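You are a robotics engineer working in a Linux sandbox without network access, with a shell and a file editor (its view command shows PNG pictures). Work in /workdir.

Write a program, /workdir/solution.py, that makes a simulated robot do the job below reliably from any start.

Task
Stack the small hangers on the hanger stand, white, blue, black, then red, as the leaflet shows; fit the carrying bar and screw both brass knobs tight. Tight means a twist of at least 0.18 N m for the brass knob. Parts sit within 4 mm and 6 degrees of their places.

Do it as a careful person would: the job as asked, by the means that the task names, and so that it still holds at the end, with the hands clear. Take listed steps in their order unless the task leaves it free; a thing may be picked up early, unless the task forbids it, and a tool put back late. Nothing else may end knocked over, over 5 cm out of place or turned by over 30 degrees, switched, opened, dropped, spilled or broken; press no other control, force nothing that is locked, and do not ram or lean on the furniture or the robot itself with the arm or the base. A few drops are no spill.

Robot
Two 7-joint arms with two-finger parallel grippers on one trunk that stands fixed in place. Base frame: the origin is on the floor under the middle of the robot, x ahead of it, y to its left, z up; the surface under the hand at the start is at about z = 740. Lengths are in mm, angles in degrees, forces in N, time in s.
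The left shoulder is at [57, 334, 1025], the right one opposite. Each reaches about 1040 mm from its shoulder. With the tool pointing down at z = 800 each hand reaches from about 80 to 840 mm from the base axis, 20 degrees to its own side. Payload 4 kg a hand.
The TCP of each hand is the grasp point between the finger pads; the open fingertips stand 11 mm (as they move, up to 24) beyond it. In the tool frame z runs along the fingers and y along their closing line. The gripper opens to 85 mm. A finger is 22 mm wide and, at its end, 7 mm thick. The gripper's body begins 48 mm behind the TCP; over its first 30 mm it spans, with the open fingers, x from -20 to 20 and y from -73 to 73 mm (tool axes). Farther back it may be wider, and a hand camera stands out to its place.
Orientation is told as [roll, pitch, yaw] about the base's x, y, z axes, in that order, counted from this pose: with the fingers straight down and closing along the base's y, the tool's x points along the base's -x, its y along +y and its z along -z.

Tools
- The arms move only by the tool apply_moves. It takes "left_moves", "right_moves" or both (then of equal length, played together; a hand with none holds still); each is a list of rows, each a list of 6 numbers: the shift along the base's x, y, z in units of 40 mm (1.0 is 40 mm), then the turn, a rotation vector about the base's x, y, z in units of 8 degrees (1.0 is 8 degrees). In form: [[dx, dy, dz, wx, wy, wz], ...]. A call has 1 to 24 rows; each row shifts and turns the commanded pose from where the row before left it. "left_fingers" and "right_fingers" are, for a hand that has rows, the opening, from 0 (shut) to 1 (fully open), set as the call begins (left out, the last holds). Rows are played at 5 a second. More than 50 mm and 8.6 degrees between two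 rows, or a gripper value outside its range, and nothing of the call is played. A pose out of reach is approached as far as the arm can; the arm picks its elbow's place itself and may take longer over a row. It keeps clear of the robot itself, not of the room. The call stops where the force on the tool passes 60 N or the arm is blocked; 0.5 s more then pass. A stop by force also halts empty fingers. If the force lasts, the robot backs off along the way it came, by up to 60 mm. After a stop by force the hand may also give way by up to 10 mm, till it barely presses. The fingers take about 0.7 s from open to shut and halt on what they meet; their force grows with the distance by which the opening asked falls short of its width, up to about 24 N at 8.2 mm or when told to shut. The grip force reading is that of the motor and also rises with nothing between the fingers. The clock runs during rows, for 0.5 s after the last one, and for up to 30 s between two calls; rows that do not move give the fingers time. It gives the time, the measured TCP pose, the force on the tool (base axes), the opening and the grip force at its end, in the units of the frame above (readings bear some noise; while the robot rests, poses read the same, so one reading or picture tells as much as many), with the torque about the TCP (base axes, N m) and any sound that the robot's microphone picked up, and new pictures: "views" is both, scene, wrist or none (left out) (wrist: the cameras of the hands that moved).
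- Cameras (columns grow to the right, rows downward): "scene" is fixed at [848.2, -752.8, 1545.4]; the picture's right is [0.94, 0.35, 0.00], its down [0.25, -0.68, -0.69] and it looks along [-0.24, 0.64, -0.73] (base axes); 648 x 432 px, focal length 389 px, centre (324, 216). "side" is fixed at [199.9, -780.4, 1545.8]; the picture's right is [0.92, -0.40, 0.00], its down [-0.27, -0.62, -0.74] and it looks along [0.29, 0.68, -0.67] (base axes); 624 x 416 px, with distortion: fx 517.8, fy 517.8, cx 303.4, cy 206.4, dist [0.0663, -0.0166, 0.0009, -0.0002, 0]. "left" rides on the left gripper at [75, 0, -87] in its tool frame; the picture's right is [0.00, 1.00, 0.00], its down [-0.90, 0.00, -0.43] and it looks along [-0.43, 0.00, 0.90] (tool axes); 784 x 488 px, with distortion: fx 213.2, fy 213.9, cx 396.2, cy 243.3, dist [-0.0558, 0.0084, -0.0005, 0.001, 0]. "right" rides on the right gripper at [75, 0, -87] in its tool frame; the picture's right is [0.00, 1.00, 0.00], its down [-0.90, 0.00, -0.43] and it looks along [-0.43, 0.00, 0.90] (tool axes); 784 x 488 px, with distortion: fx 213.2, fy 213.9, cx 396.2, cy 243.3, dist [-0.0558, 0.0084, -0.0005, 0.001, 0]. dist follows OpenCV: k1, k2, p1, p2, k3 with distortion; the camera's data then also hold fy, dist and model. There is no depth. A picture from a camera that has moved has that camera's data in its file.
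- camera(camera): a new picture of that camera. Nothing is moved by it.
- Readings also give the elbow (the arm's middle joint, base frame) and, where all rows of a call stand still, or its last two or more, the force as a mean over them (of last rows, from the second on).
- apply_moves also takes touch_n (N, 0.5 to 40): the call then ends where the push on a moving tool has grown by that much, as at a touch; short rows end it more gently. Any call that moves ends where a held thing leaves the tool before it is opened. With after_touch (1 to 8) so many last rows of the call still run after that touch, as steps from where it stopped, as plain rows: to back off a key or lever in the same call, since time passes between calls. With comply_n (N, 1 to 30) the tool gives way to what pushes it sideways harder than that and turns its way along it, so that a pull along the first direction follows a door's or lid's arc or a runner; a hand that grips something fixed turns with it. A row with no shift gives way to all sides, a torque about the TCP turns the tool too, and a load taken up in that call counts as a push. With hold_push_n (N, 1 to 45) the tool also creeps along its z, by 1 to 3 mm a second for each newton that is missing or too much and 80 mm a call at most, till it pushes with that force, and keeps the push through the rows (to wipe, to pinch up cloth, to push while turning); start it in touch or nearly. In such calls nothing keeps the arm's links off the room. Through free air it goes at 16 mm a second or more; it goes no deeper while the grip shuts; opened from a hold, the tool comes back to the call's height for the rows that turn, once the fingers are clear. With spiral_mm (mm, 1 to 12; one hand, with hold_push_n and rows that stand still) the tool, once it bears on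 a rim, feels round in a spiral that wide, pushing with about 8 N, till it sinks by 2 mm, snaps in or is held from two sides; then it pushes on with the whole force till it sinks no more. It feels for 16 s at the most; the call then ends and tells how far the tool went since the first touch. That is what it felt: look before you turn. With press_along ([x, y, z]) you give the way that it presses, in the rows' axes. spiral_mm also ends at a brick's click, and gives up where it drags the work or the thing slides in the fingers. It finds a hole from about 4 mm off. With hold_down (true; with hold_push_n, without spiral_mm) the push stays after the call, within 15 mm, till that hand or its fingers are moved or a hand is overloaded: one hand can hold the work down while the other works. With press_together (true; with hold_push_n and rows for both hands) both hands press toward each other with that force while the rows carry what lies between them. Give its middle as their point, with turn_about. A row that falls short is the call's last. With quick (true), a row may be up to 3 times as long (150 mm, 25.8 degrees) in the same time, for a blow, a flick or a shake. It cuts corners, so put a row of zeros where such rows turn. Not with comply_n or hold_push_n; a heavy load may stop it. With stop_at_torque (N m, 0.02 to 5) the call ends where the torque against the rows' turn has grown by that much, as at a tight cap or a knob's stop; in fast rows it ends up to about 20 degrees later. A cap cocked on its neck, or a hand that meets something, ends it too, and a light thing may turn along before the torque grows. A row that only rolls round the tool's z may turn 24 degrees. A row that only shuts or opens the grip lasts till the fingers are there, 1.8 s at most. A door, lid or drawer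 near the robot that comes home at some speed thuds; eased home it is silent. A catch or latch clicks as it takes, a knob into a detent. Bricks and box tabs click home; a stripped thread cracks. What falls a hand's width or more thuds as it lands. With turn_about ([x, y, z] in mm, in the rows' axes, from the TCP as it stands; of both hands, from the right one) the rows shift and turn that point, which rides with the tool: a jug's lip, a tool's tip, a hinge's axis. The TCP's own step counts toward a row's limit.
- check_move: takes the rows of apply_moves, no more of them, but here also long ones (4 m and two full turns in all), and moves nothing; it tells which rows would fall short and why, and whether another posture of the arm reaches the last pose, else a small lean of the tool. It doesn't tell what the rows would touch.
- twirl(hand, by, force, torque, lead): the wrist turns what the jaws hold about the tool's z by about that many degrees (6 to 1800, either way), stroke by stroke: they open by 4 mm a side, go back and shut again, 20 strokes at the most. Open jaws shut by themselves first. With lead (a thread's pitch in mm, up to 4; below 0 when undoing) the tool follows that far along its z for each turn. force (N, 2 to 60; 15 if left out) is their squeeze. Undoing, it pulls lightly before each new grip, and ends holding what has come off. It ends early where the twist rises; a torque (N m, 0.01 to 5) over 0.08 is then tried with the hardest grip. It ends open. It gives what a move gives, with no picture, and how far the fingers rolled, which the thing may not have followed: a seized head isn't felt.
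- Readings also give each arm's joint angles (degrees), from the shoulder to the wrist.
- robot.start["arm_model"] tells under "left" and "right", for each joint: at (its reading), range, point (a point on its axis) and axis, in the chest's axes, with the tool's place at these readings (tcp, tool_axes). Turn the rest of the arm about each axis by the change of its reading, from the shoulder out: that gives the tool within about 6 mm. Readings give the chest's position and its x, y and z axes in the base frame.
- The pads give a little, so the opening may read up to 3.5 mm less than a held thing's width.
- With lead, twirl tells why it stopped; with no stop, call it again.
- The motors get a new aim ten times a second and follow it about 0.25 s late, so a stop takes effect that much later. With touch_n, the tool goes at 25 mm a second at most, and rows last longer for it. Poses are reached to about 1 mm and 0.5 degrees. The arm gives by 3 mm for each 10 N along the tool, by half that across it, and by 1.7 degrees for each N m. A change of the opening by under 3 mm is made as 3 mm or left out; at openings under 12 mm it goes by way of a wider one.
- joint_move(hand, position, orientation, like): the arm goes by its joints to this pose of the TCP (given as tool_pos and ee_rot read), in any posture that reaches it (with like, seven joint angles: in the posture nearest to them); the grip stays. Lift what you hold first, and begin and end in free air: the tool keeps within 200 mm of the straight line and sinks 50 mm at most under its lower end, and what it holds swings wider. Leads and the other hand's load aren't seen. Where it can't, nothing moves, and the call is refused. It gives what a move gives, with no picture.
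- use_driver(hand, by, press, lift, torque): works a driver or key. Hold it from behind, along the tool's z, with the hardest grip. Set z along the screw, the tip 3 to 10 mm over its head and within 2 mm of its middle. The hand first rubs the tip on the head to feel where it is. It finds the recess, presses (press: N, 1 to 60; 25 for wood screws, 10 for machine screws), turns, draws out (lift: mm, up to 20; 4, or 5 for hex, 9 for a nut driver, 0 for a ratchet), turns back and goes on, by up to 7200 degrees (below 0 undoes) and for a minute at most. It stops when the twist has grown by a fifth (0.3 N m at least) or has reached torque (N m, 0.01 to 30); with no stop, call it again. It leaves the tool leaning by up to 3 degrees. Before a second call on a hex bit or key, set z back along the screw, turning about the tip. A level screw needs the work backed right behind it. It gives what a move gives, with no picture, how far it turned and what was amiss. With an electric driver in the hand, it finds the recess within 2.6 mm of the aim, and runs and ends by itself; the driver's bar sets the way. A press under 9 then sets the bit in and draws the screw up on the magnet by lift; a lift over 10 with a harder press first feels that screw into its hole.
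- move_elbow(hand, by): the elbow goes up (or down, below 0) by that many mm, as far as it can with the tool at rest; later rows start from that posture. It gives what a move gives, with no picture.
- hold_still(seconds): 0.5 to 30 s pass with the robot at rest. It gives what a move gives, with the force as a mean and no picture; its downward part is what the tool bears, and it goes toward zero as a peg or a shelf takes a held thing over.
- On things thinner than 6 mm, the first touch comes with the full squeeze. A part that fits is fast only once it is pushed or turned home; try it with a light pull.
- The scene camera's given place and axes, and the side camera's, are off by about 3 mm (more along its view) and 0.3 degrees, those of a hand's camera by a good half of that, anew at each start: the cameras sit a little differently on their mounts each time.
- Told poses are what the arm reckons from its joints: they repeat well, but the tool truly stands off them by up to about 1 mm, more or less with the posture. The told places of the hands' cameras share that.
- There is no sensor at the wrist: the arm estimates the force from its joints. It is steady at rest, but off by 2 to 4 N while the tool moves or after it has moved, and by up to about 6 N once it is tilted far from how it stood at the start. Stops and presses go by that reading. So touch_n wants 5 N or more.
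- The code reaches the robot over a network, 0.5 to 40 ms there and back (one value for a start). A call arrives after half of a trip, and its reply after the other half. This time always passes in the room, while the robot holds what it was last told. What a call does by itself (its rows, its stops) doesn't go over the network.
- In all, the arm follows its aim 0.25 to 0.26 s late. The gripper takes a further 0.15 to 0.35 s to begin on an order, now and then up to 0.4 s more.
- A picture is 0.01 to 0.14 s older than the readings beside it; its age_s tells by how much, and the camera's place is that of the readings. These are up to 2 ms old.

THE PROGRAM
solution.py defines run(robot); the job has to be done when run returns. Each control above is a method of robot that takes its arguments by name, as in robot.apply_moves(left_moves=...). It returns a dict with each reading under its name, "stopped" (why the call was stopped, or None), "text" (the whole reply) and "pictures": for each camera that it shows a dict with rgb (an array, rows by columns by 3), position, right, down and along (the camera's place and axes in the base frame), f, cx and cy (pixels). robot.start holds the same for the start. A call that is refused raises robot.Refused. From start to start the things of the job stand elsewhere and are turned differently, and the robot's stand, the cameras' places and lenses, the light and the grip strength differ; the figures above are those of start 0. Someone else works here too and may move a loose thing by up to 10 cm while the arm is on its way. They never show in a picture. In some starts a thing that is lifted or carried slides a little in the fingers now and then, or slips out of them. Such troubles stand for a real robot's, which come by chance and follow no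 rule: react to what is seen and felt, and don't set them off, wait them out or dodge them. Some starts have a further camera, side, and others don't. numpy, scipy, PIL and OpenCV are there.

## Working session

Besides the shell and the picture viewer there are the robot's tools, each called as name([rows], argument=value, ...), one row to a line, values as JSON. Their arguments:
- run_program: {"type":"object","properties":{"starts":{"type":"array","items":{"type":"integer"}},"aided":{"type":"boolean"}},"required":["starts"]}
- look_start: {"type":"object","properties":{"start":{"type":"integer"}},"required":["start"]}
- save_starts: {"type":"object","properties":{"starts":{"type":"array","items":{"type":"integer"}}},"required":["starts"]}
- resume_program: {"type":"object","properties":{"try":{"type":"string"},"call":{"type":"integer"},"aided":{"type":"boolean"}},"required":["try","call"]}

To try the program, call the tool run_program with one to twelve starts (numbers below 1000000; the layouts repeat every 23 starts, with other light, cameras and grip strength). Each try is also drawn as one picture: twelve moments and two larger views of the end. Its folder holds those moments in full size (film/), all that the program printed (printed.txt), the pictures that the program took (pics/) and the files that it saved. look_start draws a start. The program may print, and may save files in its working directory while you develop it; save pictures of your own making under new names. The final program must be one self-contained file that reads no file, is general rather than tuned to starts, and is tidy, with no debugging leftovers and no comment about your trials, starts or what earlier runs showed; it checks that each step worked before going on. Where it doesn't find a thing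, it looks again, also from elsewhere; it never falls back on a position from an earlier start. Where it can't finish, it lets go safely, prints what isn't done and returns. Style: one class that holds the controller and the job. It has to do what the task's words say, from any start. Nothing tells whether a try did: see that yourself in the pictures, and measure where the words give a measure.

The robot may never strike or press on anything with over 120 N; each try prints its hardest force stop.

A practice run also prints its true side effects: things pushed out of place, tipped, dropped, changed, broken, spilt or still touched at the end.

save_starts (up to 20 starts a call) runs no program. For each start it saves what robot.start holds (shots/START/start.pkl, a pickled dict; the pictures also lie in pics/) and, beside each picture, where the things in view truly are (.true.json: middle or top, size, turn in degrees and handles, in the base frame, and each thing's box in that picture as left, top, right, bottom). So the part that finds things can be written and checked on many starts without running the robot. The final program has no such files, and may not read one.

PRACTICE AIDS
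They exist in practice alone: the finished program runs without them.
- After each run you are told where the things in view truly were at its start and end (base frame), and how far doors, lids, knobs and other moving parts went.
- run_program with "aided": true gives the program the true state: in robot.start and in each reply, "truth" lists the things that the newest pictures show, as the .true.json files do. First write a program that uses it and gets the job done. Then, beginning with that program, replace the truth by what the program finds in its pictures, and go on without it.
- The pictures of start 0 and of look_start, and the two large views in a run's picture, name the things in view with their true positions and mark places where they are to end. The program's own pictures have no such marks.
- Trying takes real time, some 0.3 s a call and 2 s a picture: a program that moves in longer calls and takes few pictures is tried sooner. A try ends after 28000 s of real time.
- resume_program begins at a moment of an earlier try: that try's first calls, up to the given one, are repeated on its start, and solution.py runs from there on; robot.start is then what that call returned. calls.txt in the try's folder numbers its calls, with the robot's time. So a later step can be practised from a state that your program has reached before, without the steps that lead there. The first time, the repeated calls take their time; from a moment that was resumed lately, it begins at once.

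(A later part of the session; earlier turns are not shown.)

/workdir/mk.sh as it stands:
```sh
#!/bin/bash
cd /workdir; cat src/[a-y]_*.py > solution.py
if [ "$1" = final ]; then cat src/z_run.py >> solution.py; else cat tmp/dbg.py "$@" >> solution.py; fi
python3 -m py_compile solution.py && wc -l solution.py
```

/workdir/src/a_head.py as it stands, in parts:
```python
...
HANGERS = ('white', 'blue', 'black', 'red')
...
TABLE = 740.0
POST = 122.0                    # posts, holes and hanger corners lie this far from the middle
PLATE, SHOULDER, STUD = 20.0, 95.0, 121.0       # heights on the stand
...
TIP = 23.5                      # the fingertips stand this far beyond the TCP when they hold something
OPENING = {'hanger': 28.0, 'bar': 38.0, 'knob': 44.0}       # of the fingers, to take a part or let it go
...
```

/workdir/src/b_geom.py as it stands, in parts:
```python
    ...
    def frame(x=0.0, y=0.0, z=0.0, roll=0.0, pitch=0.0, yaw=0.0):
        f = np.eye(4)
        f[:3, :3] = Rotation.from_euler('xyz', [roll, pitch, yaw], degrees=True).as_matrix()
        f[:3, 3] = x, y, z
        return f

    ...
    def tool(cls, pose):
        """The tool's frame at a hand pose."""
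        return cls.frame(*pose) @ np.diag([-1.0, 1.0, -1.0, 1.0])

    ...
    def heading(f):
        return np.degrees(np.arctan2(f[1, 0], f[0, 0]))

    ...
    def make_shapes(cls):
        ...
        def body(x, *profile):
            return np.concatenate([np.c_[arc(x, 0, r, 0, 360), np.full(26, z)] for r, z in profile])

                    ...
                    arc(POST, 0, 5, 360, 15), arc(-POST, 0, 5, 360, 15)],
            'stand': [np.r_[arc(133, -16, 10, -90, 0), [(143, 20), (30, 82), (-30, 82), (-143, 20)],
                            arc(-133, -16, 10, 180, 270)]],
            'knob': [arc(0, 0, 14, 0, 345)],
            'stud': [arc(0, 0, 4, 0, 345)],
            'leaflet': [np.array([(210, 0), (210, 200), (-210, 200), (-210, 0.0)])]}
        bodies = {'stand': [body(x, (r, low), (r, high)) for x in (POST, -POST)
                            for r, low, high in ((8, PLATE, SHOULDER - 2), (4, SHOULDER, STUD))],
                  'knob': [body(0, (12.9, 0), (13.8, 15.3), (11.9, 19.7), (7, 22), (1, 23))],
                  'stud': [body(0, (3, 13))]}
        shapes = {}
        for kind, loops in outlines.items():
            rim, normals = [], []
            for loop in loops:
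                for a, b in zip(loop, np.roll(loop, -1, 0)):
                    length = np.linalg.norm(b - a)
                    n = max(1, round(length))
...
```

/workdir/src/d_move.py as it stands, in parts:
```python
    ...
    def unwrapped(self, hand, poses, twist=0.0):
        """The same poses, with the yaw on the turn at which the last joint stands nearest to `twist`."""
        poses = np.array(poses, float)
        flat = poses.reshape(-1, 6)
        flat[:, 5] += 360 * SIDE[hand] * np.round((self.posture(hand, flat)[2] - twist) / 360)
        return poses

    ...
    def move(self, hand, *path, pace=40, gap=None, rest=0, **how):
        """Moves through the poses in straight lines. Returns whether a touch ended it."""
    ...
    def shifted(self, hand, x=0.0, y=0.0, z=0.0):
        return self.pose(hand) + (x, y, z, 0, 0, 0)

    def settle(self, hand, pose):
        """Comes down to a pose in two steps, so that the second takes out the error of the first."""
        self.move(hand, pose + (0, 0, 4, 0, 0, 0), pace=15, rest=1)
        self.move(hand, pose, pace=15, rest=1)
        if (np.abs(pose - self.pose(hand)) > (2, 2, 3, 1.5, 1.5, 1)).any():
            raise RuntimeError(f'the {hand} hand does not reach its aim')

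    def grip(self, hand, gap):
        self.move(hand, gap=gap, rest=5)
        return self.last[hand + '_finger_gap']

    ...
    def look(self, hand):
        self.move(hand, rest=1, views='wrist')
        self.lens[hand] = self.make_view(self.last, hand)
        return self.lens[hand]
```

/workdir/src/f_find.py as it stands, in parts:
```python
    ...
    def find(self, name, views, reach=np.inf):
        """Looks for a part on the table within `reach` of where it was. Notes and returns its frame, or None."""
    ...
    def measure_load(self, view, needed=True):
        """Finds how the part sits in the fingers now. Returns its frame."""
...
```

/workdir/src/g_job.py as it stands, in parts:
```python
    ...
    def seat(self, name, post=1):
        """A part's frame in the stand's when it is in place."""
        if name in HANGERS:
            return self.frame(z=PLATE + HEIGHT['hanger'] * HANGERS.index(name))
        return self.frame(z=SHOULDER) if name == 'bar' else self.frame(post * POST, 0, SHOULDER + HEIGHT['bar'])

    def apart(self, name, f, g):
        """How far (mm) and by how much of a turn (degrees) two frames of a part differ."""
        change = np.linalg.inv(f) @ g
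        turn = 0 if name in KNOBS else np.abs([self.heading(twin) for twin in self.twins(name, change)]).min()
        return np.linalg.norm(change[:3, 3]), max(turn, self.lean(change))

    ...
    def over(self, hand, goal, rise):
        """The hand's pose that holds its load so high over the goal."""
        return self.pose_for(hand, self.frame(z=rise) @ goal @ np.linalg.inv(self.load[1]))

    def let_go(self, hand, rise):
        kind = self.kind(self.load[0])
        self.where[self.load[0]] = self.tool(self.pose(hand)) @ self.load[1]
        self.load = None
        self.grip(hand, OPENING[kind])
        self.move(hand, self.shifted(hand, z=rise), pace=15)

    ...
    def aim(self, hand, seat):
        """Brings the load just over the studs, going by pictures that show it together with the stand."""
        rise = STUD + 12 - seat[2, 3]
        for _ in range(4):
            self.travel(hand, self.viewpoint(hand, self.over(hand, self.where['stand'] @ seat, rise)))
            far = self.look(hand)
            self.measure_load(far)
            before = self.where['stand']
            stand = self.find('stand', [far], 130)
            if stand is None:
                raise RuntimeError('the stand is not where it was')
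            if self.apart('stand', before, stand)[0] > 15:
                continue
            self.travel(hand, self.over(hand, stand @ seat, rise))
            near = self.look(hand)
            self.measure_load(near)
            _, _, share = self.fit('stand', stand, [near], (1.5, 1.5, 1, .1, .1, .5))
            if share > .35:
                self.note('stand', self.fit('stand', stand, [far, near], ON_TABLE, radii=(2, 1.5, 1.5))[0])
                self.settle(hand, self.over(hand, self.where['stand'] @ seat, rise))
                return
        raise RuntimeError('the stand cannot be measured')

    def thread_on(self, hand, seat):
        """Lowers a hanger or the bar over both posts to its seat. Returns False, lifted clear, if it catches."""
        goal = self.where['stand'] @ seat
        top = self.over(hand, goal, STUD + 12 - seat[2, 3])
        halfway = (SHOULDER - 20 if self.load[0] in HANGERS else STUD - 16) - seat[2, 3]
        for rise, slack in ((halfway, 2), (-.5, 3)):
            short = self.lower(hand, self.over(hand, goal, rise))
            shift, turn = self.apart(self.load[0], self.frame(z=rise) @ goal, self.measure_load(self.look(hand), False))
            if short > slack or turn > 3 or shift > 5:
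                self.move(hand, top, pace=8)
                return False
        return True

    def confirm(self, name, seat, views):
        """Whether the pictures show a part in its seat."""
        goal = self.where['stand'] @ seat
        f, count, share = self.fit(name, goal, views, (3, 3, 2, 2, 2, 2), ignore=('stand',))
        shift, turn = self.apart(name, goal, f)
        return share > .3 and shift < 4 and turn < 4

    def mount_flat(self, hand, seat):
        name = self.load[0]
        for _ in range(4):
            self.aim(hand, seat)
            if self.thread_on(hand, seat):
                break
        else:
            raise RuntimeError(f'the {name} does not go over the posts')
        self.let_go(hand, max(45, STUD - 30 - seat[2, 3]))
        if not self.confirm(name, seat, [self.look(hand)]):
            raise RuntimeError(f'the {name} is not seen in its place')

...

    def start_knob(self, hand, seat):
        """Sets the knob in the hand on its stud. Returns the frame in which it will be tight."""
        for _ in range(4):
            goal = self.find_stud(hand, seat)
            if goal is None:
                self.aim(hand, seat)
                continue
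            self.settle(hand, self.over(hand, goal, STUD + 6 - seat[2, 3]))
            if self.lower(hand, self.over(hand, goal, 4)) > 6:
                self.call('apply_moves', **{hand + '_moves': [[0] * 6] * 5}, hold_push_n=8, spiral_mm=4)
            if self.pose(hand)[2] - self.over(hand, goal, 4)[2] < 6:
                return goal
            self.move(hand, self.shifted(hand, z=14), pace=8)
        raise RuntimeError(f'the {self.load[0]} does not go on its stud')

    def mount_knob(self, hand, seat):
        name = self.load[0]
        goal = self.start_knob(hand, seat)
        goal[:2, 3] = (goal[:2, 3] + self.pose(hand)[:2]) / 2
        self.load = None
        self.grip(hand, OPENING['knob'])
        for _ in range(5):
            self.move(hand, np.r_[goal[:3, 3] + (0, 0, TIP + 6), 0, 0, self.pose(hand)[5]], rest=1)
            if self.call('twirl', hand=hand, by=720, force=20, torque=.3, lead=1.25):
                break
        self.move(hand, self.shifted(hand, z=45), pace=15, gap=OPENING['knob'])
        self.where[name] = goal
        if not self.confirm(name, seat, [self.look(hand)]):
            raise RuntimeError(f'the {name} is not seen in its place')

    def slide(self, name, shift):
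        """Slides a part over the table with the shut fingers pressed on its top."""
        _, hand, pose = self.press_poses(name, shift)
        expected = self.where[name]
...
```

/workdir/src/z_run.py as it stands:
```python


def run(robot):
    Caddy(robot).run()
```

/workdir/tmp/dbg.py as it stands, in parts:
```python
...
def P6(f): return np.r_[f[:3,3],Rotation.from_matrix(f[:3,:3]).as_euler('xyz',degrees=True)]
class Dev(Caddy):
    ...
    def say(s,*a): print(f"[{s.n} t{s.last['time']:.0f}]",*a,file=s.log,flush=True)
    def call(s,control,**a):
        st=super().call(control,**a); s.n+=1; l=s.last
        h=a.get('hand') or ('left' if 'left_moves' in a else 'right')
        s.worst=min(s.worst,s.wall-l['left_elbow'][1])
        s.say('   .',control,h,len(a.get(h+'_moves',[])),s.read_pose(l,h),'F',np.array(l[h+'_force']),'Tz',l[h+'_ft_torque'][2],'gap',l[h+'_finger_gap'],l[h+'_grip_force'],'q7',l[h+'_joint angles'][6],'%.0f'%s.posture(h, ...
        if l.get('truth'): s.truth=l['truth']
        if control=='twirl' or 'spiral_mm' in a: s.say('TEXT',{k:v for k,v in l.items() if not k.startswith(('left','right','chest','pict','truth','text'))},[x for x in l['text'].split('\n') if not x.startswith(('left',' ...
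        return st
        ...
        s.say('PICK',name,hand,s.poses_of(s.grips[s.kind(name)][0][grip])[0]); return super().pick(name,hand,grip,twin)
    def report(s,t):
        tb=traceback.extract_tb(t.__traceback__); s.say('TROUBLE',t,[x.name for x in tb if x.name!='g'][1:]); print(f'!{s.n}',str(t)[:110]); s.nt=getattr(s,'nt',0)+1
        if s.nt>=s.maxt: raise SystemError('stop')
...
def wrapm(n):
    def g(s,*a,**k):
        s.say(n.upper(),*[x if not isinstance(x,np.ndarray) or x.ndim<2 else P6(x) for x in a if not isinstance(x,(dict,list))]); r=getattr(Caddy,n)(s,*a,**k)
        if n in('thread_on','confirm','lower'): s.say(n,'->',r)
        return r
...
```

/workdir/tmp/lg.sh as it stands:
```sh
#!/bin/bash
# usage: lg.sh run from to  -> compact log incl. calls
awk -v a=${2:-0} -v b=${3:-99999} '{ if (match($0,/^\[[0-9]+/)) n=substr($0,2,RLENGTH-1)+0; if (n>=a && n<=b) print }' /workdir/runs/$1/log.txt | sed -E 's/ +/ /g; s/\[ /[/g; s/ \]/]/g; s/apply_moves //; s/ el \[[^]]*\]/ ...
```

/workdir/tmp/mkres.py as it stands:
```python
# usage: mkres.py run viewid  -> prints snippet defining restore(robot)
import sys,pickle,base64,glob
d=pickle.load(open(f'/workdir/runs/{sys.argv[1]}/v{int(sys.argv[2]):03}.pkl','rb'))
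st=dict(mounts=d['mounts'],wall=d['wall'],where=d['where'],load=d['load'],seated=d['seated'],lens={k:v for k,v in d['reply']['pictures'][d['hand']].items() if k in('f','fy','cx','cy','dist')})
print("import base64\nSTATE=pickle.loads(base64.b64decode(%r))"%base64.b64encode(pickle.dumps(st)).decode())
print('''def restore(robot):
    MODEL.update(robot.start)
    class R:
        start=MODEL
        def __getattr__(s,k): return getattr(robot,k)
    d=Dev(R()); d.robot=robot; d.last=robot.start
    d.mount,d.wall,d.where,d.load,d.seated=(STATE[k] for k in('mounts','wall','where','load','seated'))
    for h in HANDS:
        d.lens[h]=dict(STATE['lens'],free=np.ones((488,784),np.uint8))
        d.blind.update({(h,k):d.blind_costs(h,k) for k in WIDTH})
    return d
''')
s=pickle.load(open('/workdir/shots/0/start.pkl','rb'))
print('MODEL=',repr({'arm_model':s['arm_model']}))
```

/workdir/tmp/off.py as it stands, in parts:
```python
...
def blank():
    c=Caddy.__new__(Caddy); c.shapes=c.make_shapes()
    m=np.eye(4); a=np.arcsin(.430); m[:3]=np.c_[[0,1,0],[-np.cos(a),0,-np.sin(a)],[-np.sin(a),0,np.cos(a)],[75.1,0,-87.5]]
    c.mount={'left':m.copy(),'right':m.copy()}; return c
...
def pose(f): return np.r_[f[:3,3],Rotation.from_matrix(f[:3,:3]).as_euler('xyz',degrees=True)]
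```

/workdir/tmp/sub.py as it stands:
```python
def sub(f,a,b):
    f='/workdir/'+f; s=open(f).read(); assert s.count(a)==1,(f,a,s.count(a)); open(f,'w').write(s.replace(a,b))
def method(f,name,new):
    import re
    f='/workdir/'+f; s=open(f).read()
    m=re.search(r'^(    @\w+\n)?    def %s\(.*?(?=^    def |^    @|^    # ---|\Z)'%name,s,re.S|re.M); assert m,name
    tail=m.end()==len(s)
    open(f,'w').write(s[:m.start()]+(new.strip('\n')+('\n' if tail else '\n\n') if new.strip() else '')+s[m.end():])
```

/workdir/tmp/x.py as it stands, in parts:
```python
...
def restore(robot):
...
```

View /workdir/tmp/a.png

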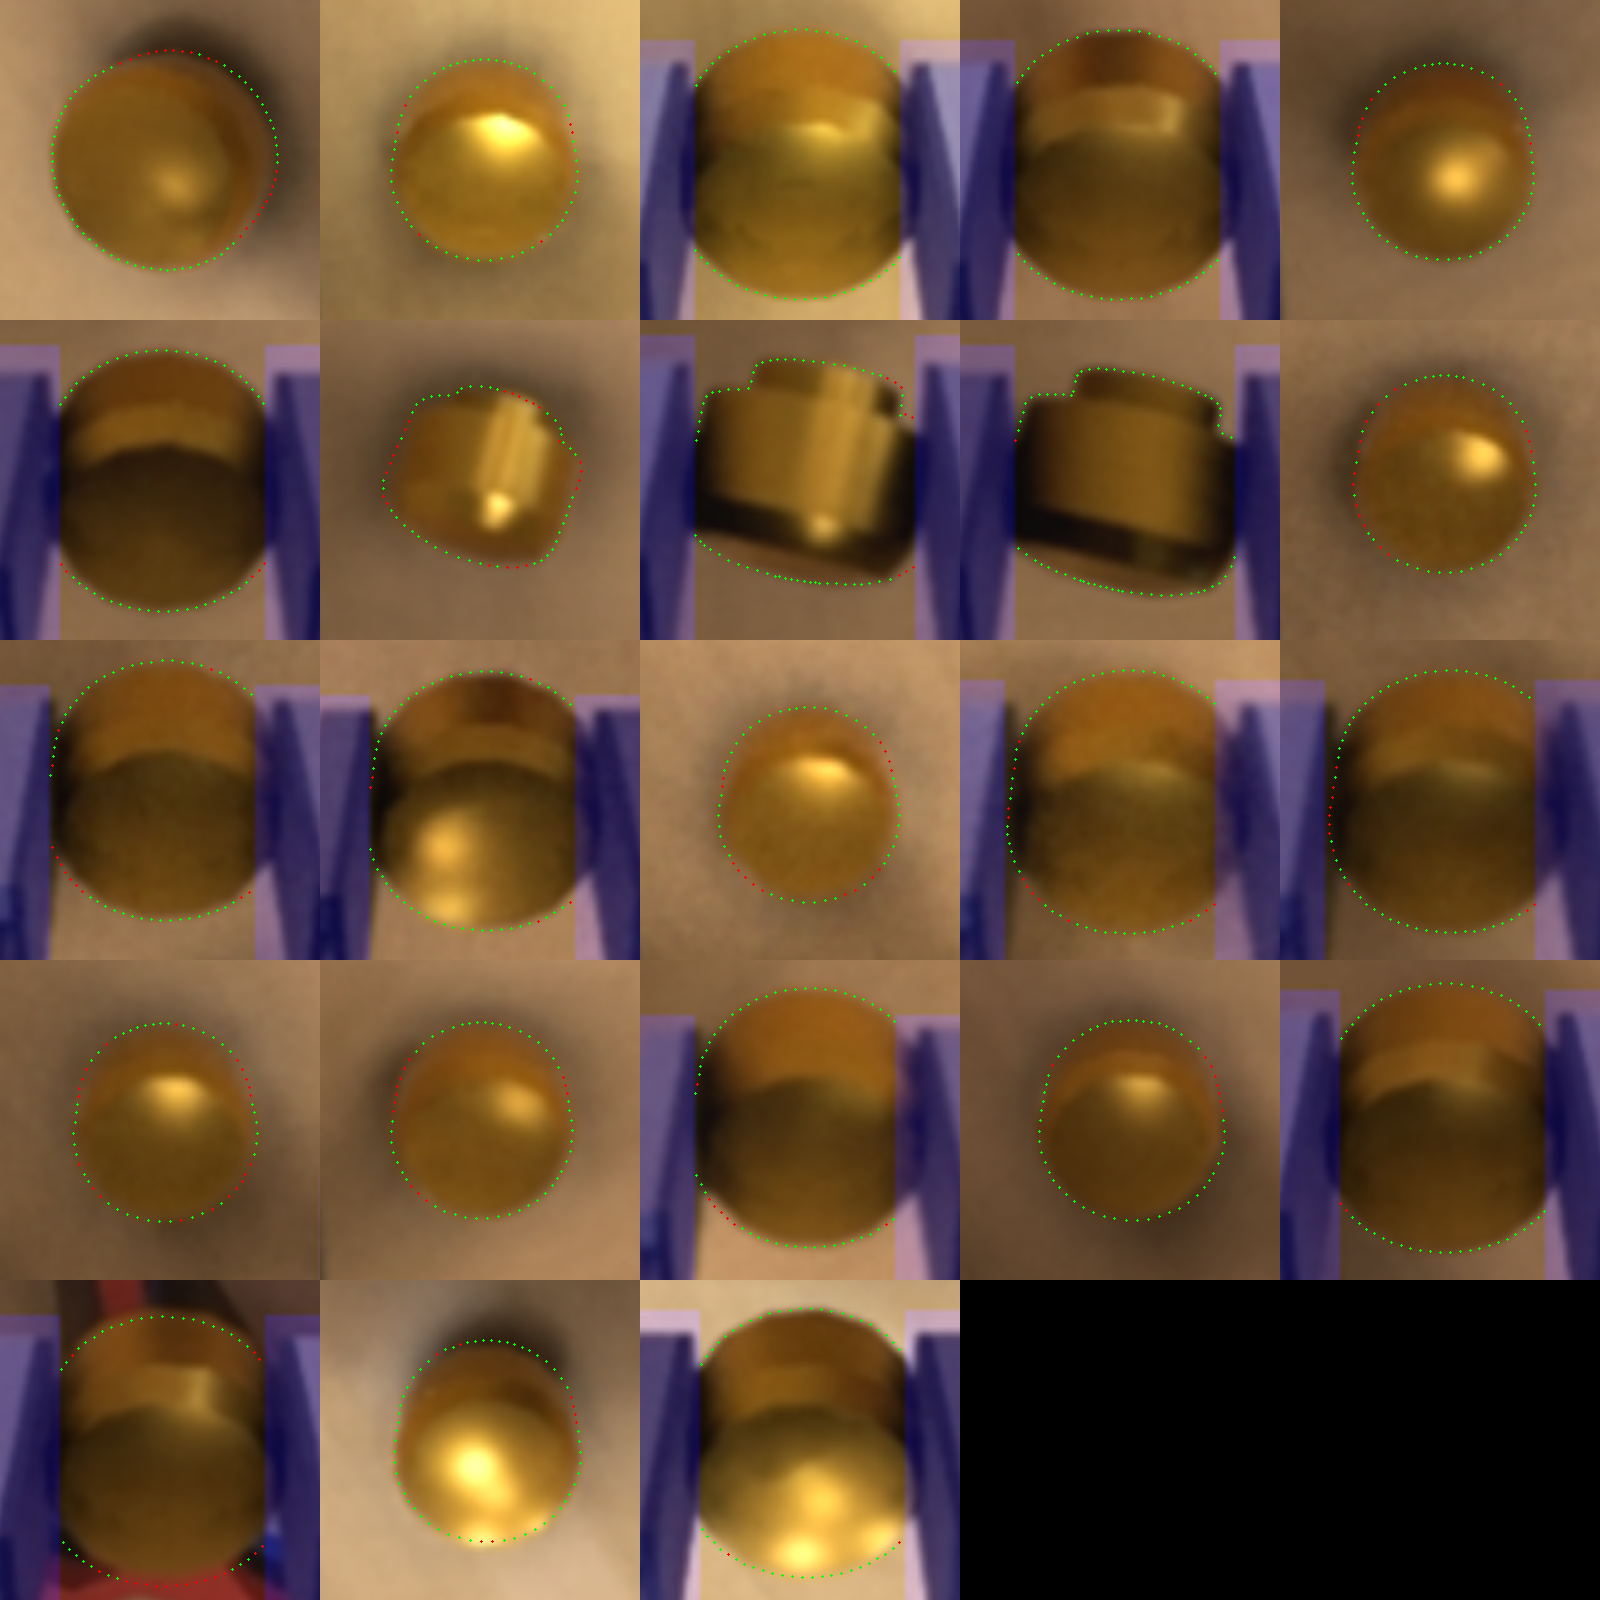

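```bash
cd /workdir; python3 - <<'E'
exec(open('/workdir/tmp/sub.py').read())
sub('src/b_geom.py',"""'knob': [body(0, (12.9, 0), (13.8, 15.3), (11.9, 19.7), (7, 22), (1, 23))],""",
"""'knob': [body(0, (9, 0), (9, 4.8)),
                           body(0, (14, 4.8), (14, 16.8), (13.2, 19.2), (11, 21), (7.5, 22.3), (3, 22.9))],""")
method('src/g_job.py','lower','''
    def lower(self, hand, pose, pace=4):
        """Comes down gently till the pose or a touch. Returns the height that is left."""
        self.move(hand, pose, pace=pace, touch_n=7, rest=1)
        return self.pose(hand)[2] - pose[2]
''')
sub('src/g_job.py',"""                self.settle(hand, self.over(hand, self.where['stand'] @ seat, rise))
                return
""","""                return self.where['stand'] @ seat
""")
sub('src/g_job.py',"""Brings the load just over the studs, going by pictures that show it together with the stand.""","""Brings the load over the studs. Returns its goal, from pictures that show it together with the stand.""")
method('src/g_job.py','thread_on','''
    def next_shift(self, holes, misses):
        """The shift from the goal that most likely brings a part's holes (places along its x) over the studs.

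        Each of the misses is a shift that failed, with which of the holes went on.
        """
        def fit(shifts):
            x, y, yaw = (errors[:, None, None] - shifts[:, None]).T
            return 1 / (1 + np.exp(4 * (np.hypot(x, y + np.radians(yaw) * np.array(holes)[:, None, None]) - 1)))

        steps = np.arange(-3.5, 3.6, .5)
        errors = np.array(list(itertools.product(steps, steps, (0, -.3, .3, -.6, .6) if any(holes) else (0,))))
        belief = np.exp(-((errors / (1.4, 1.1, .3)) ** 2).sum(1) / 2)
        for shift, went_on in misses:
            chance = fit(np.array([(*shift[:2, 3], self.heading(shift))]))[:, 0]
            belief *= (np.where(np.array(went_on)[:, None], chance, 1 - chance) + .05).prod(0)
        x, y, yaw = errors[(fit(errors).prod(0) @ belief).argmax()]
        return self.frame(x, y, yaw=yaw)

    def thread_on(self, hand, seat, misses):
        """Lowers a hanger or the bar over both posts to its seat. Returns False, lifted clear, if it catches."""
        name, goal = self.load[0], self.aim(hand, seat)
        aim = goal @ self.next_shift((POST, -POST), misses)
        self.settle(hand, self.over(hand, aim, STUD + 5 - seat[2, 3]))
        top = self.shifted(hand, z=9)
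        halfway = (SHOULDER - 20 if name in HANGERS else STUD - 9) - seat[2, 3]
        for rise, slack, tilt in ((halfway, 2, 3 if name in HANGERS else 2.2), (-.5, 3, 3)):
            short = self.lower(hand, self.over(hand, aim, rise), 4 if name in HANGERS else 2)
            shift = np.linalg.inv(goal) @ self.tool(self.pose(hand)) @ self.load[1]
            now = self.measure_load(self.look(hand), False)
            away, turn = self.apart(name, self.frame(z=rise) @ aim, now)
            if short > slack or turn > tilt or away > 5:
                misses.append((shift, [turn > tilt and now[2, 0] * end < 0 for end in (1, -1)]))
                self.move(hand, top, pace=4)
                return False
        return True
''')
method('src/g_job.py','mount_flat','''
    def mount_flat(self, hand, seat):
        name, misses = self.load[0], []
        while not self.thread_on(hand, seat, misses):
            if len(misses) == 6:
                raise RuntimeError(f'the {name} does not go over the posts')
        self.let_go(hand, max(45, STUD - 30 - seat[2, 3]))
        if not self.confirm(name, seat, [self.look(hand)]):
            raise RuntimeError(f'the {name} is not seen in its place')
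''')
method('src/g_job.py','start_knob','''
    def start_knob(self, hand, seat):
        """Tries the knob in the hand on its stud, spot by spot, till it drops on."""
        for _ in range(3):
            goal = self.find_stud(hand, seat)
            if goal is None:
                rough = self.aim(hand, seat)
                goal = self.find_stud(hand, seat)
                goal = rough if goal is None else goal
            misses = []
            while len(misses) < 7:
                aim = goal @ self.next_shift((0,), misses)
                self.settle(hand, self.over(hand, aim, STUD + 3 - seat[2, 3]))
                if self.lower(hand, self.over(hand, aim, 4), 1.5) < 5.8:
                    return
                misses.append((np.linalg.inv(goal) @ self.tool(self.pose(hand)) @ self.load[1], [False]))
            self.move(hand, self.shifted(hand, z=14), pace=8)
        raise RuntimeError(f'the {self.load[0]} does not go on its stud')
''')
method('src/g_job.py','mount_knob','''
    def mount_knob(self, hand, seat):
        name = self.load[0]
        self.start_knob(hand, seat)
        self.load = None
        self.grip(hand, OPENING['knob'])
        for _ in range(5):
            x, y, _, _, _, yaw = self.pose(hand)
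            self.move(hand, np.array([x, y, TABLE + seat[2, 3] + TIP + 6, 0, 0, yaw]), rest=1)
            if self.call('twirl', hand=hand, by=720, force=20, torque=.3, lead=1.25):
                break
        self.where[name] = self.frame(*self.pose(hand)[:2], TABLE + seat[2, 3])
        self.move(hand, self.shifted(hand, z=45), pace=15, gap=OPENING['knob'])
        view = self.look(hand)
        self.find('stand', [view], 40)
        if not self.confirm(name, seat, [view]):
            raise RuntimeError(f'the {name} is not seen in its place')
''')
sub('tmp/dbg.py',"""    def report(s,t):""","""    def next_shift(s,holes,misses):
        r=super().next_shift(holes,misses)
        if misses: s.say('MISS',P6(misses[-1][0]),misses[-1][1],'next',P6(r))
        return r
    def find_stud(s,hand,seat):
        s.goal=super().find_stud(hand,seat); return s.goal
    def start_knob(s,hand,seat):
        super().start_knob(hand,seat)
        if s.goal is not None: s.say('DROPPED at',(s.tool(s.pose(hand))@s.load[1]-s.goal)[:3,3]@s.tool(s.pose(hand))[:3,:3])
    def report(s,t):""")
sub('tmp/dbg.py',"if not isinstance(x,(dict,list))]","if not isinstance(x,(dict,list))]")
sub('tmp/dbg.py',"maxt=4","maxt=3")
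E
./mk.sh; python3 - <<'E'
exec(open('/workdir/tmp/off.py').read())
c=blank(); m=[]
for i in range(8):
    t=time.time(); f=c.next_shift((0,),m); m.append((f,[False])); print(pose(f)[[0,1,5]],end=' ')
m=[]; print()
for w in ([0,0],[0,0],[1,0],[1,0],[0,1]):
    t=time.time(); f=c.next_shift((122,-122),m); m.append((f,np.array(w)>0)); print(pose(f)[[0,1,5]],w,end=' ')
print(time.time()-t)
E
```

```text
1228 solution.py
[0. 0. 0.] [1. 0. 0.] [-1.5  0.   0. ] [ 0.  -1.5  0. ] [0.  1.5 0. ] [2. 0. 0.] [-1.5  1.   0. ] [-1.5 -1.   0. ] 
[0. 0. 0.] [0, 0] [1.5 0.  0. ] [0, 0] [-1.5  0.   0. ] [1, 0] [-1.5  1.  -0.3] [1, 0] [-1.5 -0.5  0.3] [0, 1] 0.06721282005310059
```

run_program(starts=[0,7,15,5,8,10], aided=true)

```text
start 0: the program ran to its end; ended at 948 s after 380 calls; force stops 0; side effects: none; picture: runs/021_start0/film.png
truly, at the start (base frame, mm): hanger stand middle [556.0, 94.0, 800.0], turned -168.0 degrees; small hanger middle [435.0, -263.0, 745.0], turned -65.0 degrees; small hanger middle [751.0, 359.0, 745.0], turned -90.0 degrees; small hanger middle [522.0, 364.0, 745.0], turned -87.0 degrees; small hanger middle [696.0, -328.0, 745.0], turned -97.0 degrees; carrying bar middle [790.0, -24.0, 746.0], turned -90.0 degrees; brass knob middle [362.0, 210.0, 751.0], turned -121.0 degrees; brass knob middle [512.0, -52.0, 751.0], turned 39.0 degrees
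truly, at the end (base frame, mm): hanger stand middle [556.0, 94.0, 800.0], turned -168.0 degrees; small hanger middle [563.0, 63.0, 765.0], turned -168.0 degrees; small hanger middle [562.0, 64.0, 775.0], turned -168.0 degrees; small hanger middle [564.0, 61.0, 785.0], turned -168.0 degrees; small hanger middle [562.0, 62.0, 795.0], turned -168.0 degrees; carrying bar middle [550.0, 121.0, 841.0], turned 12.0 degrees; brass knob middle [669.0, 148.0, 859.0], turned -114.0 degrees; brass knob middle [431.0, 95.0, 859.0], turned 172.0 degrees; drying rod middle [544.0, -658.0, 763.0], turned -90.0 degrees
!192 the bar does not go over the posts
seated 7 wall 631.0 elbow gap 107 cpu 95

start 7: the program ran to its end; ended at 1169 s after 403 calls; force stops 0; side effects: none; picture: runs/021_start7/film.png
truly, at the start (base frame, mm): hanger stand middle [682.0, 34.0, 800.0], turned -89.0 degrees; small hanger middle [473.0, -390.0, 745.0], turned -159.0 degrees; small hanger middle [798.0, 355.0, 745.0], turned -90.0 degrees; small hanger middle [456.0, 400.0, 745.0], turned 9.0 degrees; small hanger middle [791.0, -276.0, 745.0], turned -95.0 degrees; carrying bar middle [865.0, 27.0, 746.0], turned -89.0 degrees; brass knob middle [527.0, 159.0, 751.0], turned 78.0 degrees; brass knob middle [817.0, 6.0, 751.0], turned -106.0 degrees
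truly, at the end (base frame, mm): hanger stand middle [681.0, 35.0, 800.0], turned -90.0 degrees; small hanger middle [712.0, 33.0, 765.0], turned -91.0 degrees; small hanger middle [712.0, 33.0, 775.0], turned -90.0 degrees; small hanger middle [712.0, 33.0, 785.0], turned -90.0 degrees; small hanger middle [713.0, 33.0, 795.0], turned -90.0 degrees; carrying bar middle [654.0, 34.0, 841.0], turned 90.0 degrees; brass knob middle [653.0, 157.0, 859.0], turned 31.0 degrees; brass knob middle [653.0, -87.0, 859.0], turned 96.0 degrees
!137 the left arm stopped: stopped in row 10 (left hand): the held thing left the tool; the commanded pose is now t
!223 the bar does not go over the posts
seated 7 wall 628.0 elbow gap 70 cpu 75

start 15: the program ran to its end; ended at 298 s after 171 calls; force stops 0; side effects: none; picture: runs/021_start15/film.png
truly, at the start (base frame, mm): hanger stand middle [577.0, 36.0, 800.0], turned 5.0 degrees; small hanger middle [530.0, -371.0, 745.0], turned 173.0 degrees; small hanger middle [794.0, 342.0, 745.0], turned -87.0 degrees; small hanger middle [530.0, 321.0, 745.0], turned -11.0 degrees; small hanger middle [794.0, -354.0, 745.0], turned -100.0 degrees; carrying bar middle [842.0, 16.0, 746.0], turned -69.0 degrees; brass knob middle [461.0, -101.0, 751.0], turned -112.0 degrees; brass knob middle [625.0, -176.0, 751.0], turned 85.0 degrees
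truly, at the end (base frame, mm): hanger stand middle [568.0, 41.0, 800.0], turned 5.0 degrees; small hanger middle [564.0, 75.0, 765.0], turned 5.0 degrees; small hanger middle [794.0, 342.0, 745.0], turned -87.0 degrees; small hanger middle [530.0, 321.0, 745.0], turned -11.0 degrees; small hanger middle [794.0, -354.0, 745.0], turned -100.0 degrees; carrying bar middle [842.0, 16.0, 746.0], turned -69.0 degrees; brass knob middle [461.0, -101.0, 751.0], turned -112.0 degrees; brass knob middle [625.0, -176.0, 751.0], turned 85.0 degrees
!80 the stand is not where it was
!108 the stand is not where it was slid
!136 the stand is not where it was slid
EXC SystemError('stop')
seated 1 wall 586.0 elbow gap 163 cpu 59

start 5: the program ran to its end; ended at 989 s after 368 calls; force stops 0; side effects: none; picture: runs/021_start5/film.png
truly, at the start (base frame, mm): hanger stand middle [625.0, -41.0, 800.0], turned -92.0 degrees; small hanger middle [446.0, -352.0, 745.0], turned 161.0 degrees; small hanger middle [762.0, 360.0, 745.0], turned 108.0 degrees; small hanger middle [352.0, 187.0, 745.0], turned 94.0 degrees; small hanger middle [723.0, -422.0, 745.0], turned -102.0 degrees; carrying bar middle [743.0, -7.0, 746.0], turned -101.0 degrees; brass knob middle [516.0, 94.0, 751.0], turned 102.0 degrees; brass knob middle [425.0, -39.0, 751.0], turned -154.0 degrees
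truly, at the end (base frame, mm): hanger stand middle [623.0, -41.0, 800.0], turned -91.0 degrees; small hanger middle [656.0, -41.0, 765.0], turned -91.0 degrees; small hanger middle [655.0, -42.0, 775.0], turned -91.0 degrees; small hanger middle [656.0, -41.0, 785.0], turned -91.0 degrees; small hanger middle [656.0, -43.0, 795.0], turned -91.0 degrees; carrying bar middle [596.0, -39.0, 841.0], turned -92.0 degrees; brass knob middle [598.0, 82.0, 859.0], turned -47.0 degrees; brass knob middle [592.0, -162.0, 859.0], turned 1.0 degrees
!115 the blue does not go over the posts
seated 7 wall 532.0 elbow gap 145 cpu 93

start 8: the program ran to its end; ended at 579 s after 383 calls; force stops 0; side effects: caddy knob0 is still touched; picture: runs/021_start8/film.png
truly, at the start (base frame, mm): hanger stand middle [580.0, 111.0, 800.0], turned 4.0 degrees; small hanger middle [538.0, -168.0, 745.0], turned 80.0 degrees; small hanger middle [764.0, 448.0, 745.0], turned -92.0 degrees; small hanger middle [503.0, 439.0, 745.0], turned -102.0 degrees; small hanger middle [750.0, -237.0, 745.0], turned -82.0 degrees; carrying bar middle [816.0, 78.0, 746.0], turned -97.0 degrees; brass knob middle [449.0, 246.0, 751.0], turned 171.0 degrees; brass knob middle [698.0, -43.0, 751.0], turned 74.0 degrees
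truly, at the end (base frame, mm): hanger stand middle [579.0, 110.0, 800.0], turned 4.0 degrees; small hanger middle [577.0, 144.0, 765.0], turned 4.0 degrees; small hanger middle [576.0, 144.0, 775.0], turned 4.0 degrees; small hanger middle [576.0, 143.0, 785.0], turned 4.0 degrees; small hanger middle [576.0, 143.0, 795.0], turned 4.0 degrees; carrying bar middle [581.0, 82.0, 841.0], turned 4.0 degrees; brass knob middle [666.0, 144.0, 961.0], turned 175.0 degrees; brass knob middle [460.0, 74.0, 859.0], turned 116.0 degrees; leaflet middle [967.0, 82.0, 873.0], turned -89.0 degrees; drying rod middle [544.0, -608.0, 763.0], turned -90.0 degrees; drying rod middle [578.0, -608.0, 763.0], turned -90.0 degrees
!68 the left arm stopped: stopped in row 11 (left hand): the arm was blocked (upper arm on something outside); the
!195 there is no clear way for the left hand
!196 there is no clear way for the left hand
EXC SystemError('stop')
seated 6 wall 685.0 elbow gap 32 cpu 46

start 10: the program ran to its end; ended at 303 s after 177 calls; force stops 0; side effects: none; picture: runs/021_start10/film.png
truly, at the start (base frame, mm): hanger stand middle [687.0, -65.0, 800.0], turned -90.0 degrees; small hanger middle [507.0, -323.0, 745.0], turned -84.0 degrees; small hanger middle [759.0, 262.0, 745.0], turned -90.0 degrees; small hanger middle [505.0, 231.0, 745.0], turned 5.0 degrees; small hanger middle [724.0, -390.0, 745.0], turned -98.0 degrees; carrying bar middle [810.0, -51.0, 746.0], turned -94.0 degrees; brass knob middle [379.0, -172.0, 751.0], turned 9.0 degrees; brass knob middle [463.0, 35.0, 751.0], turned -35.0 degrees
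truly, at the end (base frame, mm): hanger stand middle [687.0, -65.0, 800.0], turned -90.0 degrees; small hanger middle [720.0, -65.0, 765.0], turned -90.0 degrees; small hanger middle [721.0, -65.0, 775.0], turned -90.0 degrees; small hanger middle [721.0, -64.0, 785.0], turned -90.0 degrees; small hanger middle [720.0, -64.0, 795.0], turned -90.0 degrees; carrying bar middle [810.0, -51.0, 746.0], turned -94.0 degrees; brass knob middle [379.0, -172.0, 751.0], turned 9.0 degrees; brass knob middle [463.0, 35.0, 751.0], turned -35.0 degrees
!101 the bar cannot be reached
!121 the bar cannot be reached
!141 the bar cannot be reached
EXC SystemError('stop')
seated 4 wall 532.0 elbow gap 150 cpu 66
```

```bash
cd /workdir; for s in 0 7 5 8; do echo == $s; W=170 tmp/lg.sh 021_start$s | grep -E "DROPPED|twirl|MISS" | grep -v TEXT | sed -E 's/F \[[^]]*\] //; s/q7 [-0-9.]+ [-0-9]+ //; s/the twist at the wrist rose to the torque asked for/TORQUE/' | cut -c1-140; done
```

```text
== 0
[83 t168] MISS [-1.3 0.5 0.9 0.2 0.2 -0.1] [np.False_, np.False_] next [0.5 0. 0. 0. 0. 0.]
[94 t195] MISS [1. 0.3 1.1 0. -0. -0.] [np.True_, np.False_] next [0.5 -0.5 0. 0. 0. 0.3]
[147 t297] MISS [0.4 -0.5 26.7 -0.1 0.1 0.2] [np.False_, np.False_] next [-1. 0.5 0. 0. 0. 0.]
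[156 t311] MISS [-1.2 1. 27.8 -0. 0. -0.] [np.False_, np.False_] next [1.5 0.5 0. 0. 0. 0.]
[167 t332] MISS [0.6 0.6 2.6 -0.1 -0.1 0.] [np.False_, np.False_] next [-1.5 -1. 0. 0. 0. 0.]
[176 t345] MISS [-1.6 -0.8 29. -0.1 0.1 0.1] [np.False_, np.False_] next [2. -0.5 0. 0. 0. 0.]
[187 t364] MISS [2. -0.5 3.6 0.1 0.1 0.] [np.False_, np.False_] next [0. -2. 0. 0. 0. 0.]
[252 t487] DROPPED at [-0.2 -0. -7.3]
[255 t540] . twirl left 0 [432.2 95. 875.5 0.3 -0.3 12.5] Tz -0.11 gap 40.3 0.1 720.0 
[257 t600] . twirl left 0 [431.3 94.6 875.6 0.5 -0.5 12.5] Tz 0.0 gap 40.9 0.0 720.0 
[259 t659] . twirl left 0 [431.1 94.2 876.2 0.7 0.1 12.7] Tz 0.0 gap 40.9 0.0 720.0 
[261 t675] . twirl left 0 [431.5 94.1 877.4 0. -0.1 -43.5] Tz -0.12 gap 40.3 0.1 TORQUE 44.0 
[299 t740] DROPPED at [0.3 -0.6 -6.7]
[302 t793] . twirl left 0 [669.5 148.6 872.2 0.2 0.1 12.7] Tz -0.1 gap 41.2 0.0 720.0 
[304 t852] . twirl left 0 [669. 148.7 875.2 0. 0.1 12.5] Tz -0.03 gap 41.2 0.2 720.0 
[306 t912] . twirl left 0 [669.7 147.9 875.5 0.4 0.8 12.4] Tz -0.08 gap 41.2 0.2 720.0 
[308 t934] . twirl left 0 [669.3 148. 878.3 -0.1 0. 175.5] Tz -0.09 gap 41.2 0.1 TORQUE 11.0 
== 7
[180 t362] MISS [-0.1 0.3 5.3 0.1 -0.3 -0.] [np.False_, np.False_] next [1.5 0. 0. 0. 0. 0.]
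[191 t382] MISS [1.7 0.8 5.2 0.1 -0.3 -0.1] [np.False_, np.False_] next [-1.5 -0.5 0. 0. 0. 0.]
[200 t394] MISS [-1.4 -0.5 30.8 -0.3 0.4 0.] [np.False_, np.True_] next [-1.5 0.5 0. 0. 0. 0.3]
[209 t407] MISS [-0.2 0.4 30.4 0. -0.2 0.3] [np.False_, np.False_] next [-2. 0. 0. 0. 0. 0.3]
[218 t420] MISS [-0.8 -0.6 31.1 -0.1 0. 0.4] [np.False_, np.False_] next [-2. 0.5 0. 0. 0. 0.3]
[286 t544] DROPPED at [-0.3 0.3 -7.6]
[289 t608] . twirl left 0 [651.4 155.6 875.1 -0.1 -0.2 75.5] Tz 0.01 gap 41.7 0.0 720.0 
[291 t669] . twirl left 0 [651.8 156. 875.8 -0.1 -0.9 75.2] Tz 0.05 gap 41.7 0.1 720.0 
[293 t730] . twirl left 0 [651.4 156.1 876. 0.7 -0.2 74.4] Tz -0.06 gap 41.7 0.1 720.0 
[295 t799] . twirl left 0 [653.6 156.8 877.7 0.1 0.1 74.8] Tz 0.1 gap 41.1 0.1 720.0 
[297 t831] . twirl left 0 [653.8 157.8 876.9 0.2 -0.5 133.5] Tz 0.0 gap 42.3 0.0 TORQUE 181.0 
[314 t862] DROPPED at [-0.4 0.4 -7.2]
[317 t914] . twirl right 0 [653.1 -86.7 871.9 -0.3 -0.2 90.4] Tz -0.04 gap 41.1 0.0 720.0 
[319 t974] . twirl right 0 [652.9 -86.9 874.3 0.2 -0.1 89.9] Tz -0.08 gap 41.1 0.0 720.0 
[321 t1034] . twirl right 0 [653.6 -87. 876.3 0.5 0. 90.4] Tz -0.04 gap 41.1 0.2 720.0 
[323 t1096] . twirl right 0 [653.4 -86.3 876.6 0. -0.3 31.6] Tz -0.03 gap 41.1 0.0 601.0 
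[325 t1155] . twirl right 0 [653.6 -87.3 876.5 -0.2 0.2 -163.1] Tz -0.11 gap 40.8 0.2 TORQUE 401.0
== 5
[60 t127] MISS [0.5 -1.2 2.4 -0.3 0.7 -0.3] [np.True_, np.False_] next [0.5 -1.5 0. 0. 0. 0.]
[72 t153] MISS [0.4 -1.1 2.5 -0.7 0.3 -0.1] [np.True_, np.False_] next [0.5 0. 0. 0. 0. -0.6]
[84 t178] MISS [0.9 0.3 3.4 -0.3 0.5 -0.7] [np.True_, np.False_] next [0.5 -2. 0. 0. 0. 0.3]
[95 t201] MISS [0.3 -1.8 24.6 -0.2 -0.4 0.2] [np.False_, np.False_] next [1. -0.5 0. 0. 0. -0.3]
[107 t226] MISS [1.2 -0.4 2.9 -0.4 0.5 -0.3] [np.True_, np.False_] next [1.5 -1.5 0. 0. 0. 0.]
[189 t405] MISS [-0.7 0. 0.8 -0. 0.3 -0.1] [np.False_, np.False_] next [1. 0. 0. 0. 0. 0.]
[200 t431] MISS [0.8 0.2 0.6 -0.1 0.5 0.4] [np.False_, np.False_] next [1.5 0. 0. 0. 0. -0.3]
[267 t560] DROPPED at [0.2 0.3 -8.1]
[270 t612] . twirl right 0 [593. -162.8 875.8 -0.2 -0.3 88.8] Tz -0.11 gap 41.2 0.0 720.0 
[272 t673] . twirl right 0 [593.3 -162.4 875.1 0.5 -0.5 88.4] Tz -0.15 gap 41.2 0.0 720.0 
[274 t733] . twirl right 0 [592.9 -162.9 875.8 -0.2 0.6 88.2] Tz -0.11 gap 41.2 0.0 720.0 
[276 t746] . twirl right 0 [593.1 -163.2 877.4 0. -0.1 69.8] Tz -0.04 gap 40.4 0.0 TORQUE 11.0 
[293 t777] DROPPED at [0.5 0.6 -8.]
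[296 t841] . twirl left 0 [597.5 81.4 876.1 0.7 0.1 73.7] Tz -0.03 gap 40.4 0.0 720.0 
[298 t902] . twirl left 0 [597.4 81. 875.4 0.3 -0.6 73.1] Tz 0.1 gap 40.4 0.1 720.0 
[300 t962] . twirl left 0 [598. 81.6 876. 0.7 0. 72.6] Tz 0.13 gap 40.4 0.0 720.0 
[302 t975] . twirl left 0 [598.3 82.8 878.4 0. 0. 65.6] Tz 0.05 gap 39.6 0.1 TORQUE 1.0 
== 8
[58 t110] MISS [0.7 -0.3 63.6 0. -0.1 -0.2] [np.False_, np.False_] next [-1. 0. 0. 0. 0. 0.]
[172 t344] DROPPED at [0.6 0.5 -6.8]
[175 t408] . twirl right 0 [460.2 73.1 873.2 -0.6 -0.8 124.6] Tz 0.03 gap 41.6 0.0 720.0 
[177 t468] . twirl right 0 [460.1 72.6 875.4 0.1 -0.3 124.5] Tz 0.13 gap 41.6 0.1 720.0 
[179 t529] . twirl right 0 [459.2 73.6 874.8 -0.9 -0.1 124.6] Tz -0.11 gap 42.1 0.0 720.0 
[181 t545] . twirl right 0 [458.7 74.1 878.1 0.2 -0.1 139.6] Tz -0.19 gap 42.9 0.0 TORQUE 38.0 
```

```bash
cd /workdir; grep -n twirl runs/021_start7/calls.txt | head -5; W=400 tmp/lg.sh 021_start7 285 299 | grep -E "TEXT|apply| \. " | cut -c1-330 | tail -7; ls runs/021_start7/v*.pkl | tail -1; grep "fit find_stud" runs/021_start7/log.txt | cut -c1-80
```

```text
352:352 607.9 s twirl
354:354 669.1 s twirl
356:356 730.2 s twirl
358:358 799.0 s twirl
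360:360 830.7 s twirl
[295 t799] . twirl left 0 [653.6 156.8 877.7 0.1 0.1 74.8] F [0.3 2.2 -1.1] Tz 0.1 gap 41.1 0.1 q7 79.6 89 720.0 
[295 t799] TEXT {'stopped': None, 'time': 799.0, 'fingers rolled': 720.0, 'strokes': 6} ['fingers rolled: 720.0', 'strokes: 6']
[296 t800] . left 2 [653.6 156.8 877.8 0.1 0.1 74.8] F [0.4 2.3 -1.3] Tz 0.1 gap 41.1 0.0 q7 79.6 89 
[297 t831] . twirl left 0 [653.8 157.8 876.9 0.2 -0.5 133.5] F [-2.1 2.9 -2.2] Tz 0.0 gap 42.3 0.0 q7 27.1 30 the twist at the wrist rose to the torque asked for 181.0 
[297 t831] TEXT {'stopped': 'the twist at the wrist rose to the torque asked for', 'time': 830.7, 'fingers rolled': 181.0, 'strokes': 4} ['fingers rolled: 181.0', 'strokes: 4', 'stopped: the twist at the wrist rose to the torque asked for']
[298 t832] . left 3 [654.4 157.8 921.8 0.2 -0.4 133.5] F [-2.2 0.9 -1.1] Tz 0.14 gap 42.3 0.1 q7 27.4 30 
[299 t833] . left 1 [654.3 158. 921.4 0.2 -0.5 133.5] F [-2. 0.6 -1.] Tz 0.15 gap 42.3 0.1 q7 27.4 30 
runs/021_start7/v091.pkl
[283 t540]  fit find_stud stud [86] [651.8 155.1 848.    0.    0.   76.2] d [ 0.
[311 t857]  fit find_stud stud [90] [653.1 -86.3 848.    0.    0.  -89.9] d [ 0.
```

```bash
cd /workdir; python3 tmp/mkres.py 021_start7 86 > tmp/x0.py; cp tmp/x0.py tmp/x.py; cat >> tmp/x.py <<'E'
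def run(robot):
    d=restore(robot); h='left'; d.load=None
    def yaw():
        r=robot.camera(camera='left'); T=[t for t in r['truth'] if t['name']=='brass knob']
        t=min(T,key=lambda t:np.linalg.norm(d.pose(h)[:3]-t['centre'])); S=[t['yaw'] for t in r['truth'] if t['name']=='hanger stand']
        return int(t['yaw']),t['centre'][2],S
    print(yaw())
    for by in (360,270):
        x,y,_,_,_,a=d.pose(h); d.move(h,np.array([x,y,877.5,0,0,a]),rest=1)
        st=d.call('twirl',hand=h,by=by,force=20,torque=.3,lead=1.25); print(by,st,d.last['fingers rolled'],yaw(),d.pose(h))
    for k in range(3):
        x,y,_,_,_,a=d.pose(h); a=d.unwrapped(h,d.pose(h))[5]
        tw=d.last['left_joint angles'][6]
        d.move(h,np.array([x,y,877,0,0,d.pose(h)[5]+(tw-60)]),rest=1,gap=40)
        d.grip(h,0); print('grip',d.last['left_grip_force'],d.last['left_finger_gap'],d.last['left_joint angles'][6],yaw()); out=[]
        for i in range(12):
            d.call('apply_moves',left_moves=[[0,0,0,0,0,-.25]]*3+[[0]*6]*2)
            out.append(f"{d.pose(h)[5]:.0f}:{yaw()[0]}:{d.last['left_ft_torque'][2]:.2f}")
        print(*out); d.grip(h,40); print('open',d.last['left_ft_torque'][2],yaw())
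E
./mk.sh tmp/x.py
```

```text
1262 solution.py
```

resume_program(try="021_start7", call=354, aided=true)

```text
start 7: the program ran to its end; ended at 802 s after 94 calls; force stops 0; side effects: none; picture: runs/022_start7/film.png
truly, at the start (base frame, mm): hanger stand middle [682.0, 34.0, 800.0], turned -89.0 degrees; small hanger middle [473.0, -390.0, 745.0], turned -159.0 degrees; small hanger middle [798.0, 355.0, 745.0], turned -90.0 degrees; small hanger middle [456.0, 400.0, 745.0], turned 9.0 degrees; small hanger middle [791.0, -276.0, 745.0], turned -95.0 degrees; carrying bar middle [865.0, 27.0, 746.0], turned -89.0 degrees; brass knob middle [527.0, 159.0, 751.0], turned 78.0 degrees; brass knob middle [817.0, 6.0, 751.0], turned -106.0 degrees
truly, at the end (base frame, mm): hanger stand middle [682.0, 34.0, 800.0], turned -89.0 degrees; small hanger middle [713.0, 33.0, 765.0], turned -90.0 degrees; small hanger middle [713.0, 33.0, 775.0], turned -90.0 degrees; small hanger middle [713.0, 33.0, 785.0], turned -90.0 degrees; small hanger middle [713.0, 33.0, 795.0], turned -90.0 degrees; carrying bar middle [655.0, 34.0, 841.0], turned 91.0 degrees; brass knob middle [652.0, 156.0, 859.0], turned 32.0 degrees; brass knob middle [461.0, -1.0, 751.0], turned -46.0 degrees; leaflet middle [1008.0, 137.0, 873.0], turned -89.0 degrees
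(43, 862.0, [-89.0])
360 None 360.0 (44, 861.0, [-89.0]) [ 651.7  155.7  876.4    0.4    0.1 -285.1]
270 None 270.0 (134, 860.0, [-89.0]) [ 651.9  155.5  876.3    0.3    0.  -375.2]
grip 20.0 27.9 70.3 (134, 860.0, [-89.0])
-281:128:0.07 -287:122:0.02 -293:116:0.05 -299:110:0.09 -305:104:0.07 -311:98:0.03 -317:93:0.03 -323:87:0.09 -329:81:0.05 -335:75:0.05 -341:69:-0.07 -347:63:0.10
open 0.1 (63, 860.0, [-89.0])
grip 19.6 27.6 67.7 (63, 860.0, [-89.0])
-278:57:0.09 -284:51:0.11 -290:45:-0.01 -296:39:0.10 -302:35:0.14 -308:34:0.17 -314:34:0.27 -320:34:0.20 -326:34:0.13 -332:34:0.19 -338:34:0.12 -344:34:0.05
open 0.06 (34, 859.0, [-89.0])
grip 19.7 27.6 67.6 (33, 859.0, [-89.0])
-277:33:0.17 -284:33:0.19 -290:33:0.07 -296:33:0.07 -301:33:0.31 -308:33:0.16 -314:33:0.17 -319:33:0.24 -326:32:0.10 -332:32:0.06 -338:32:0.16 -343:32:0.06
open 0.04 (32, 859.0, [-89.0])
```

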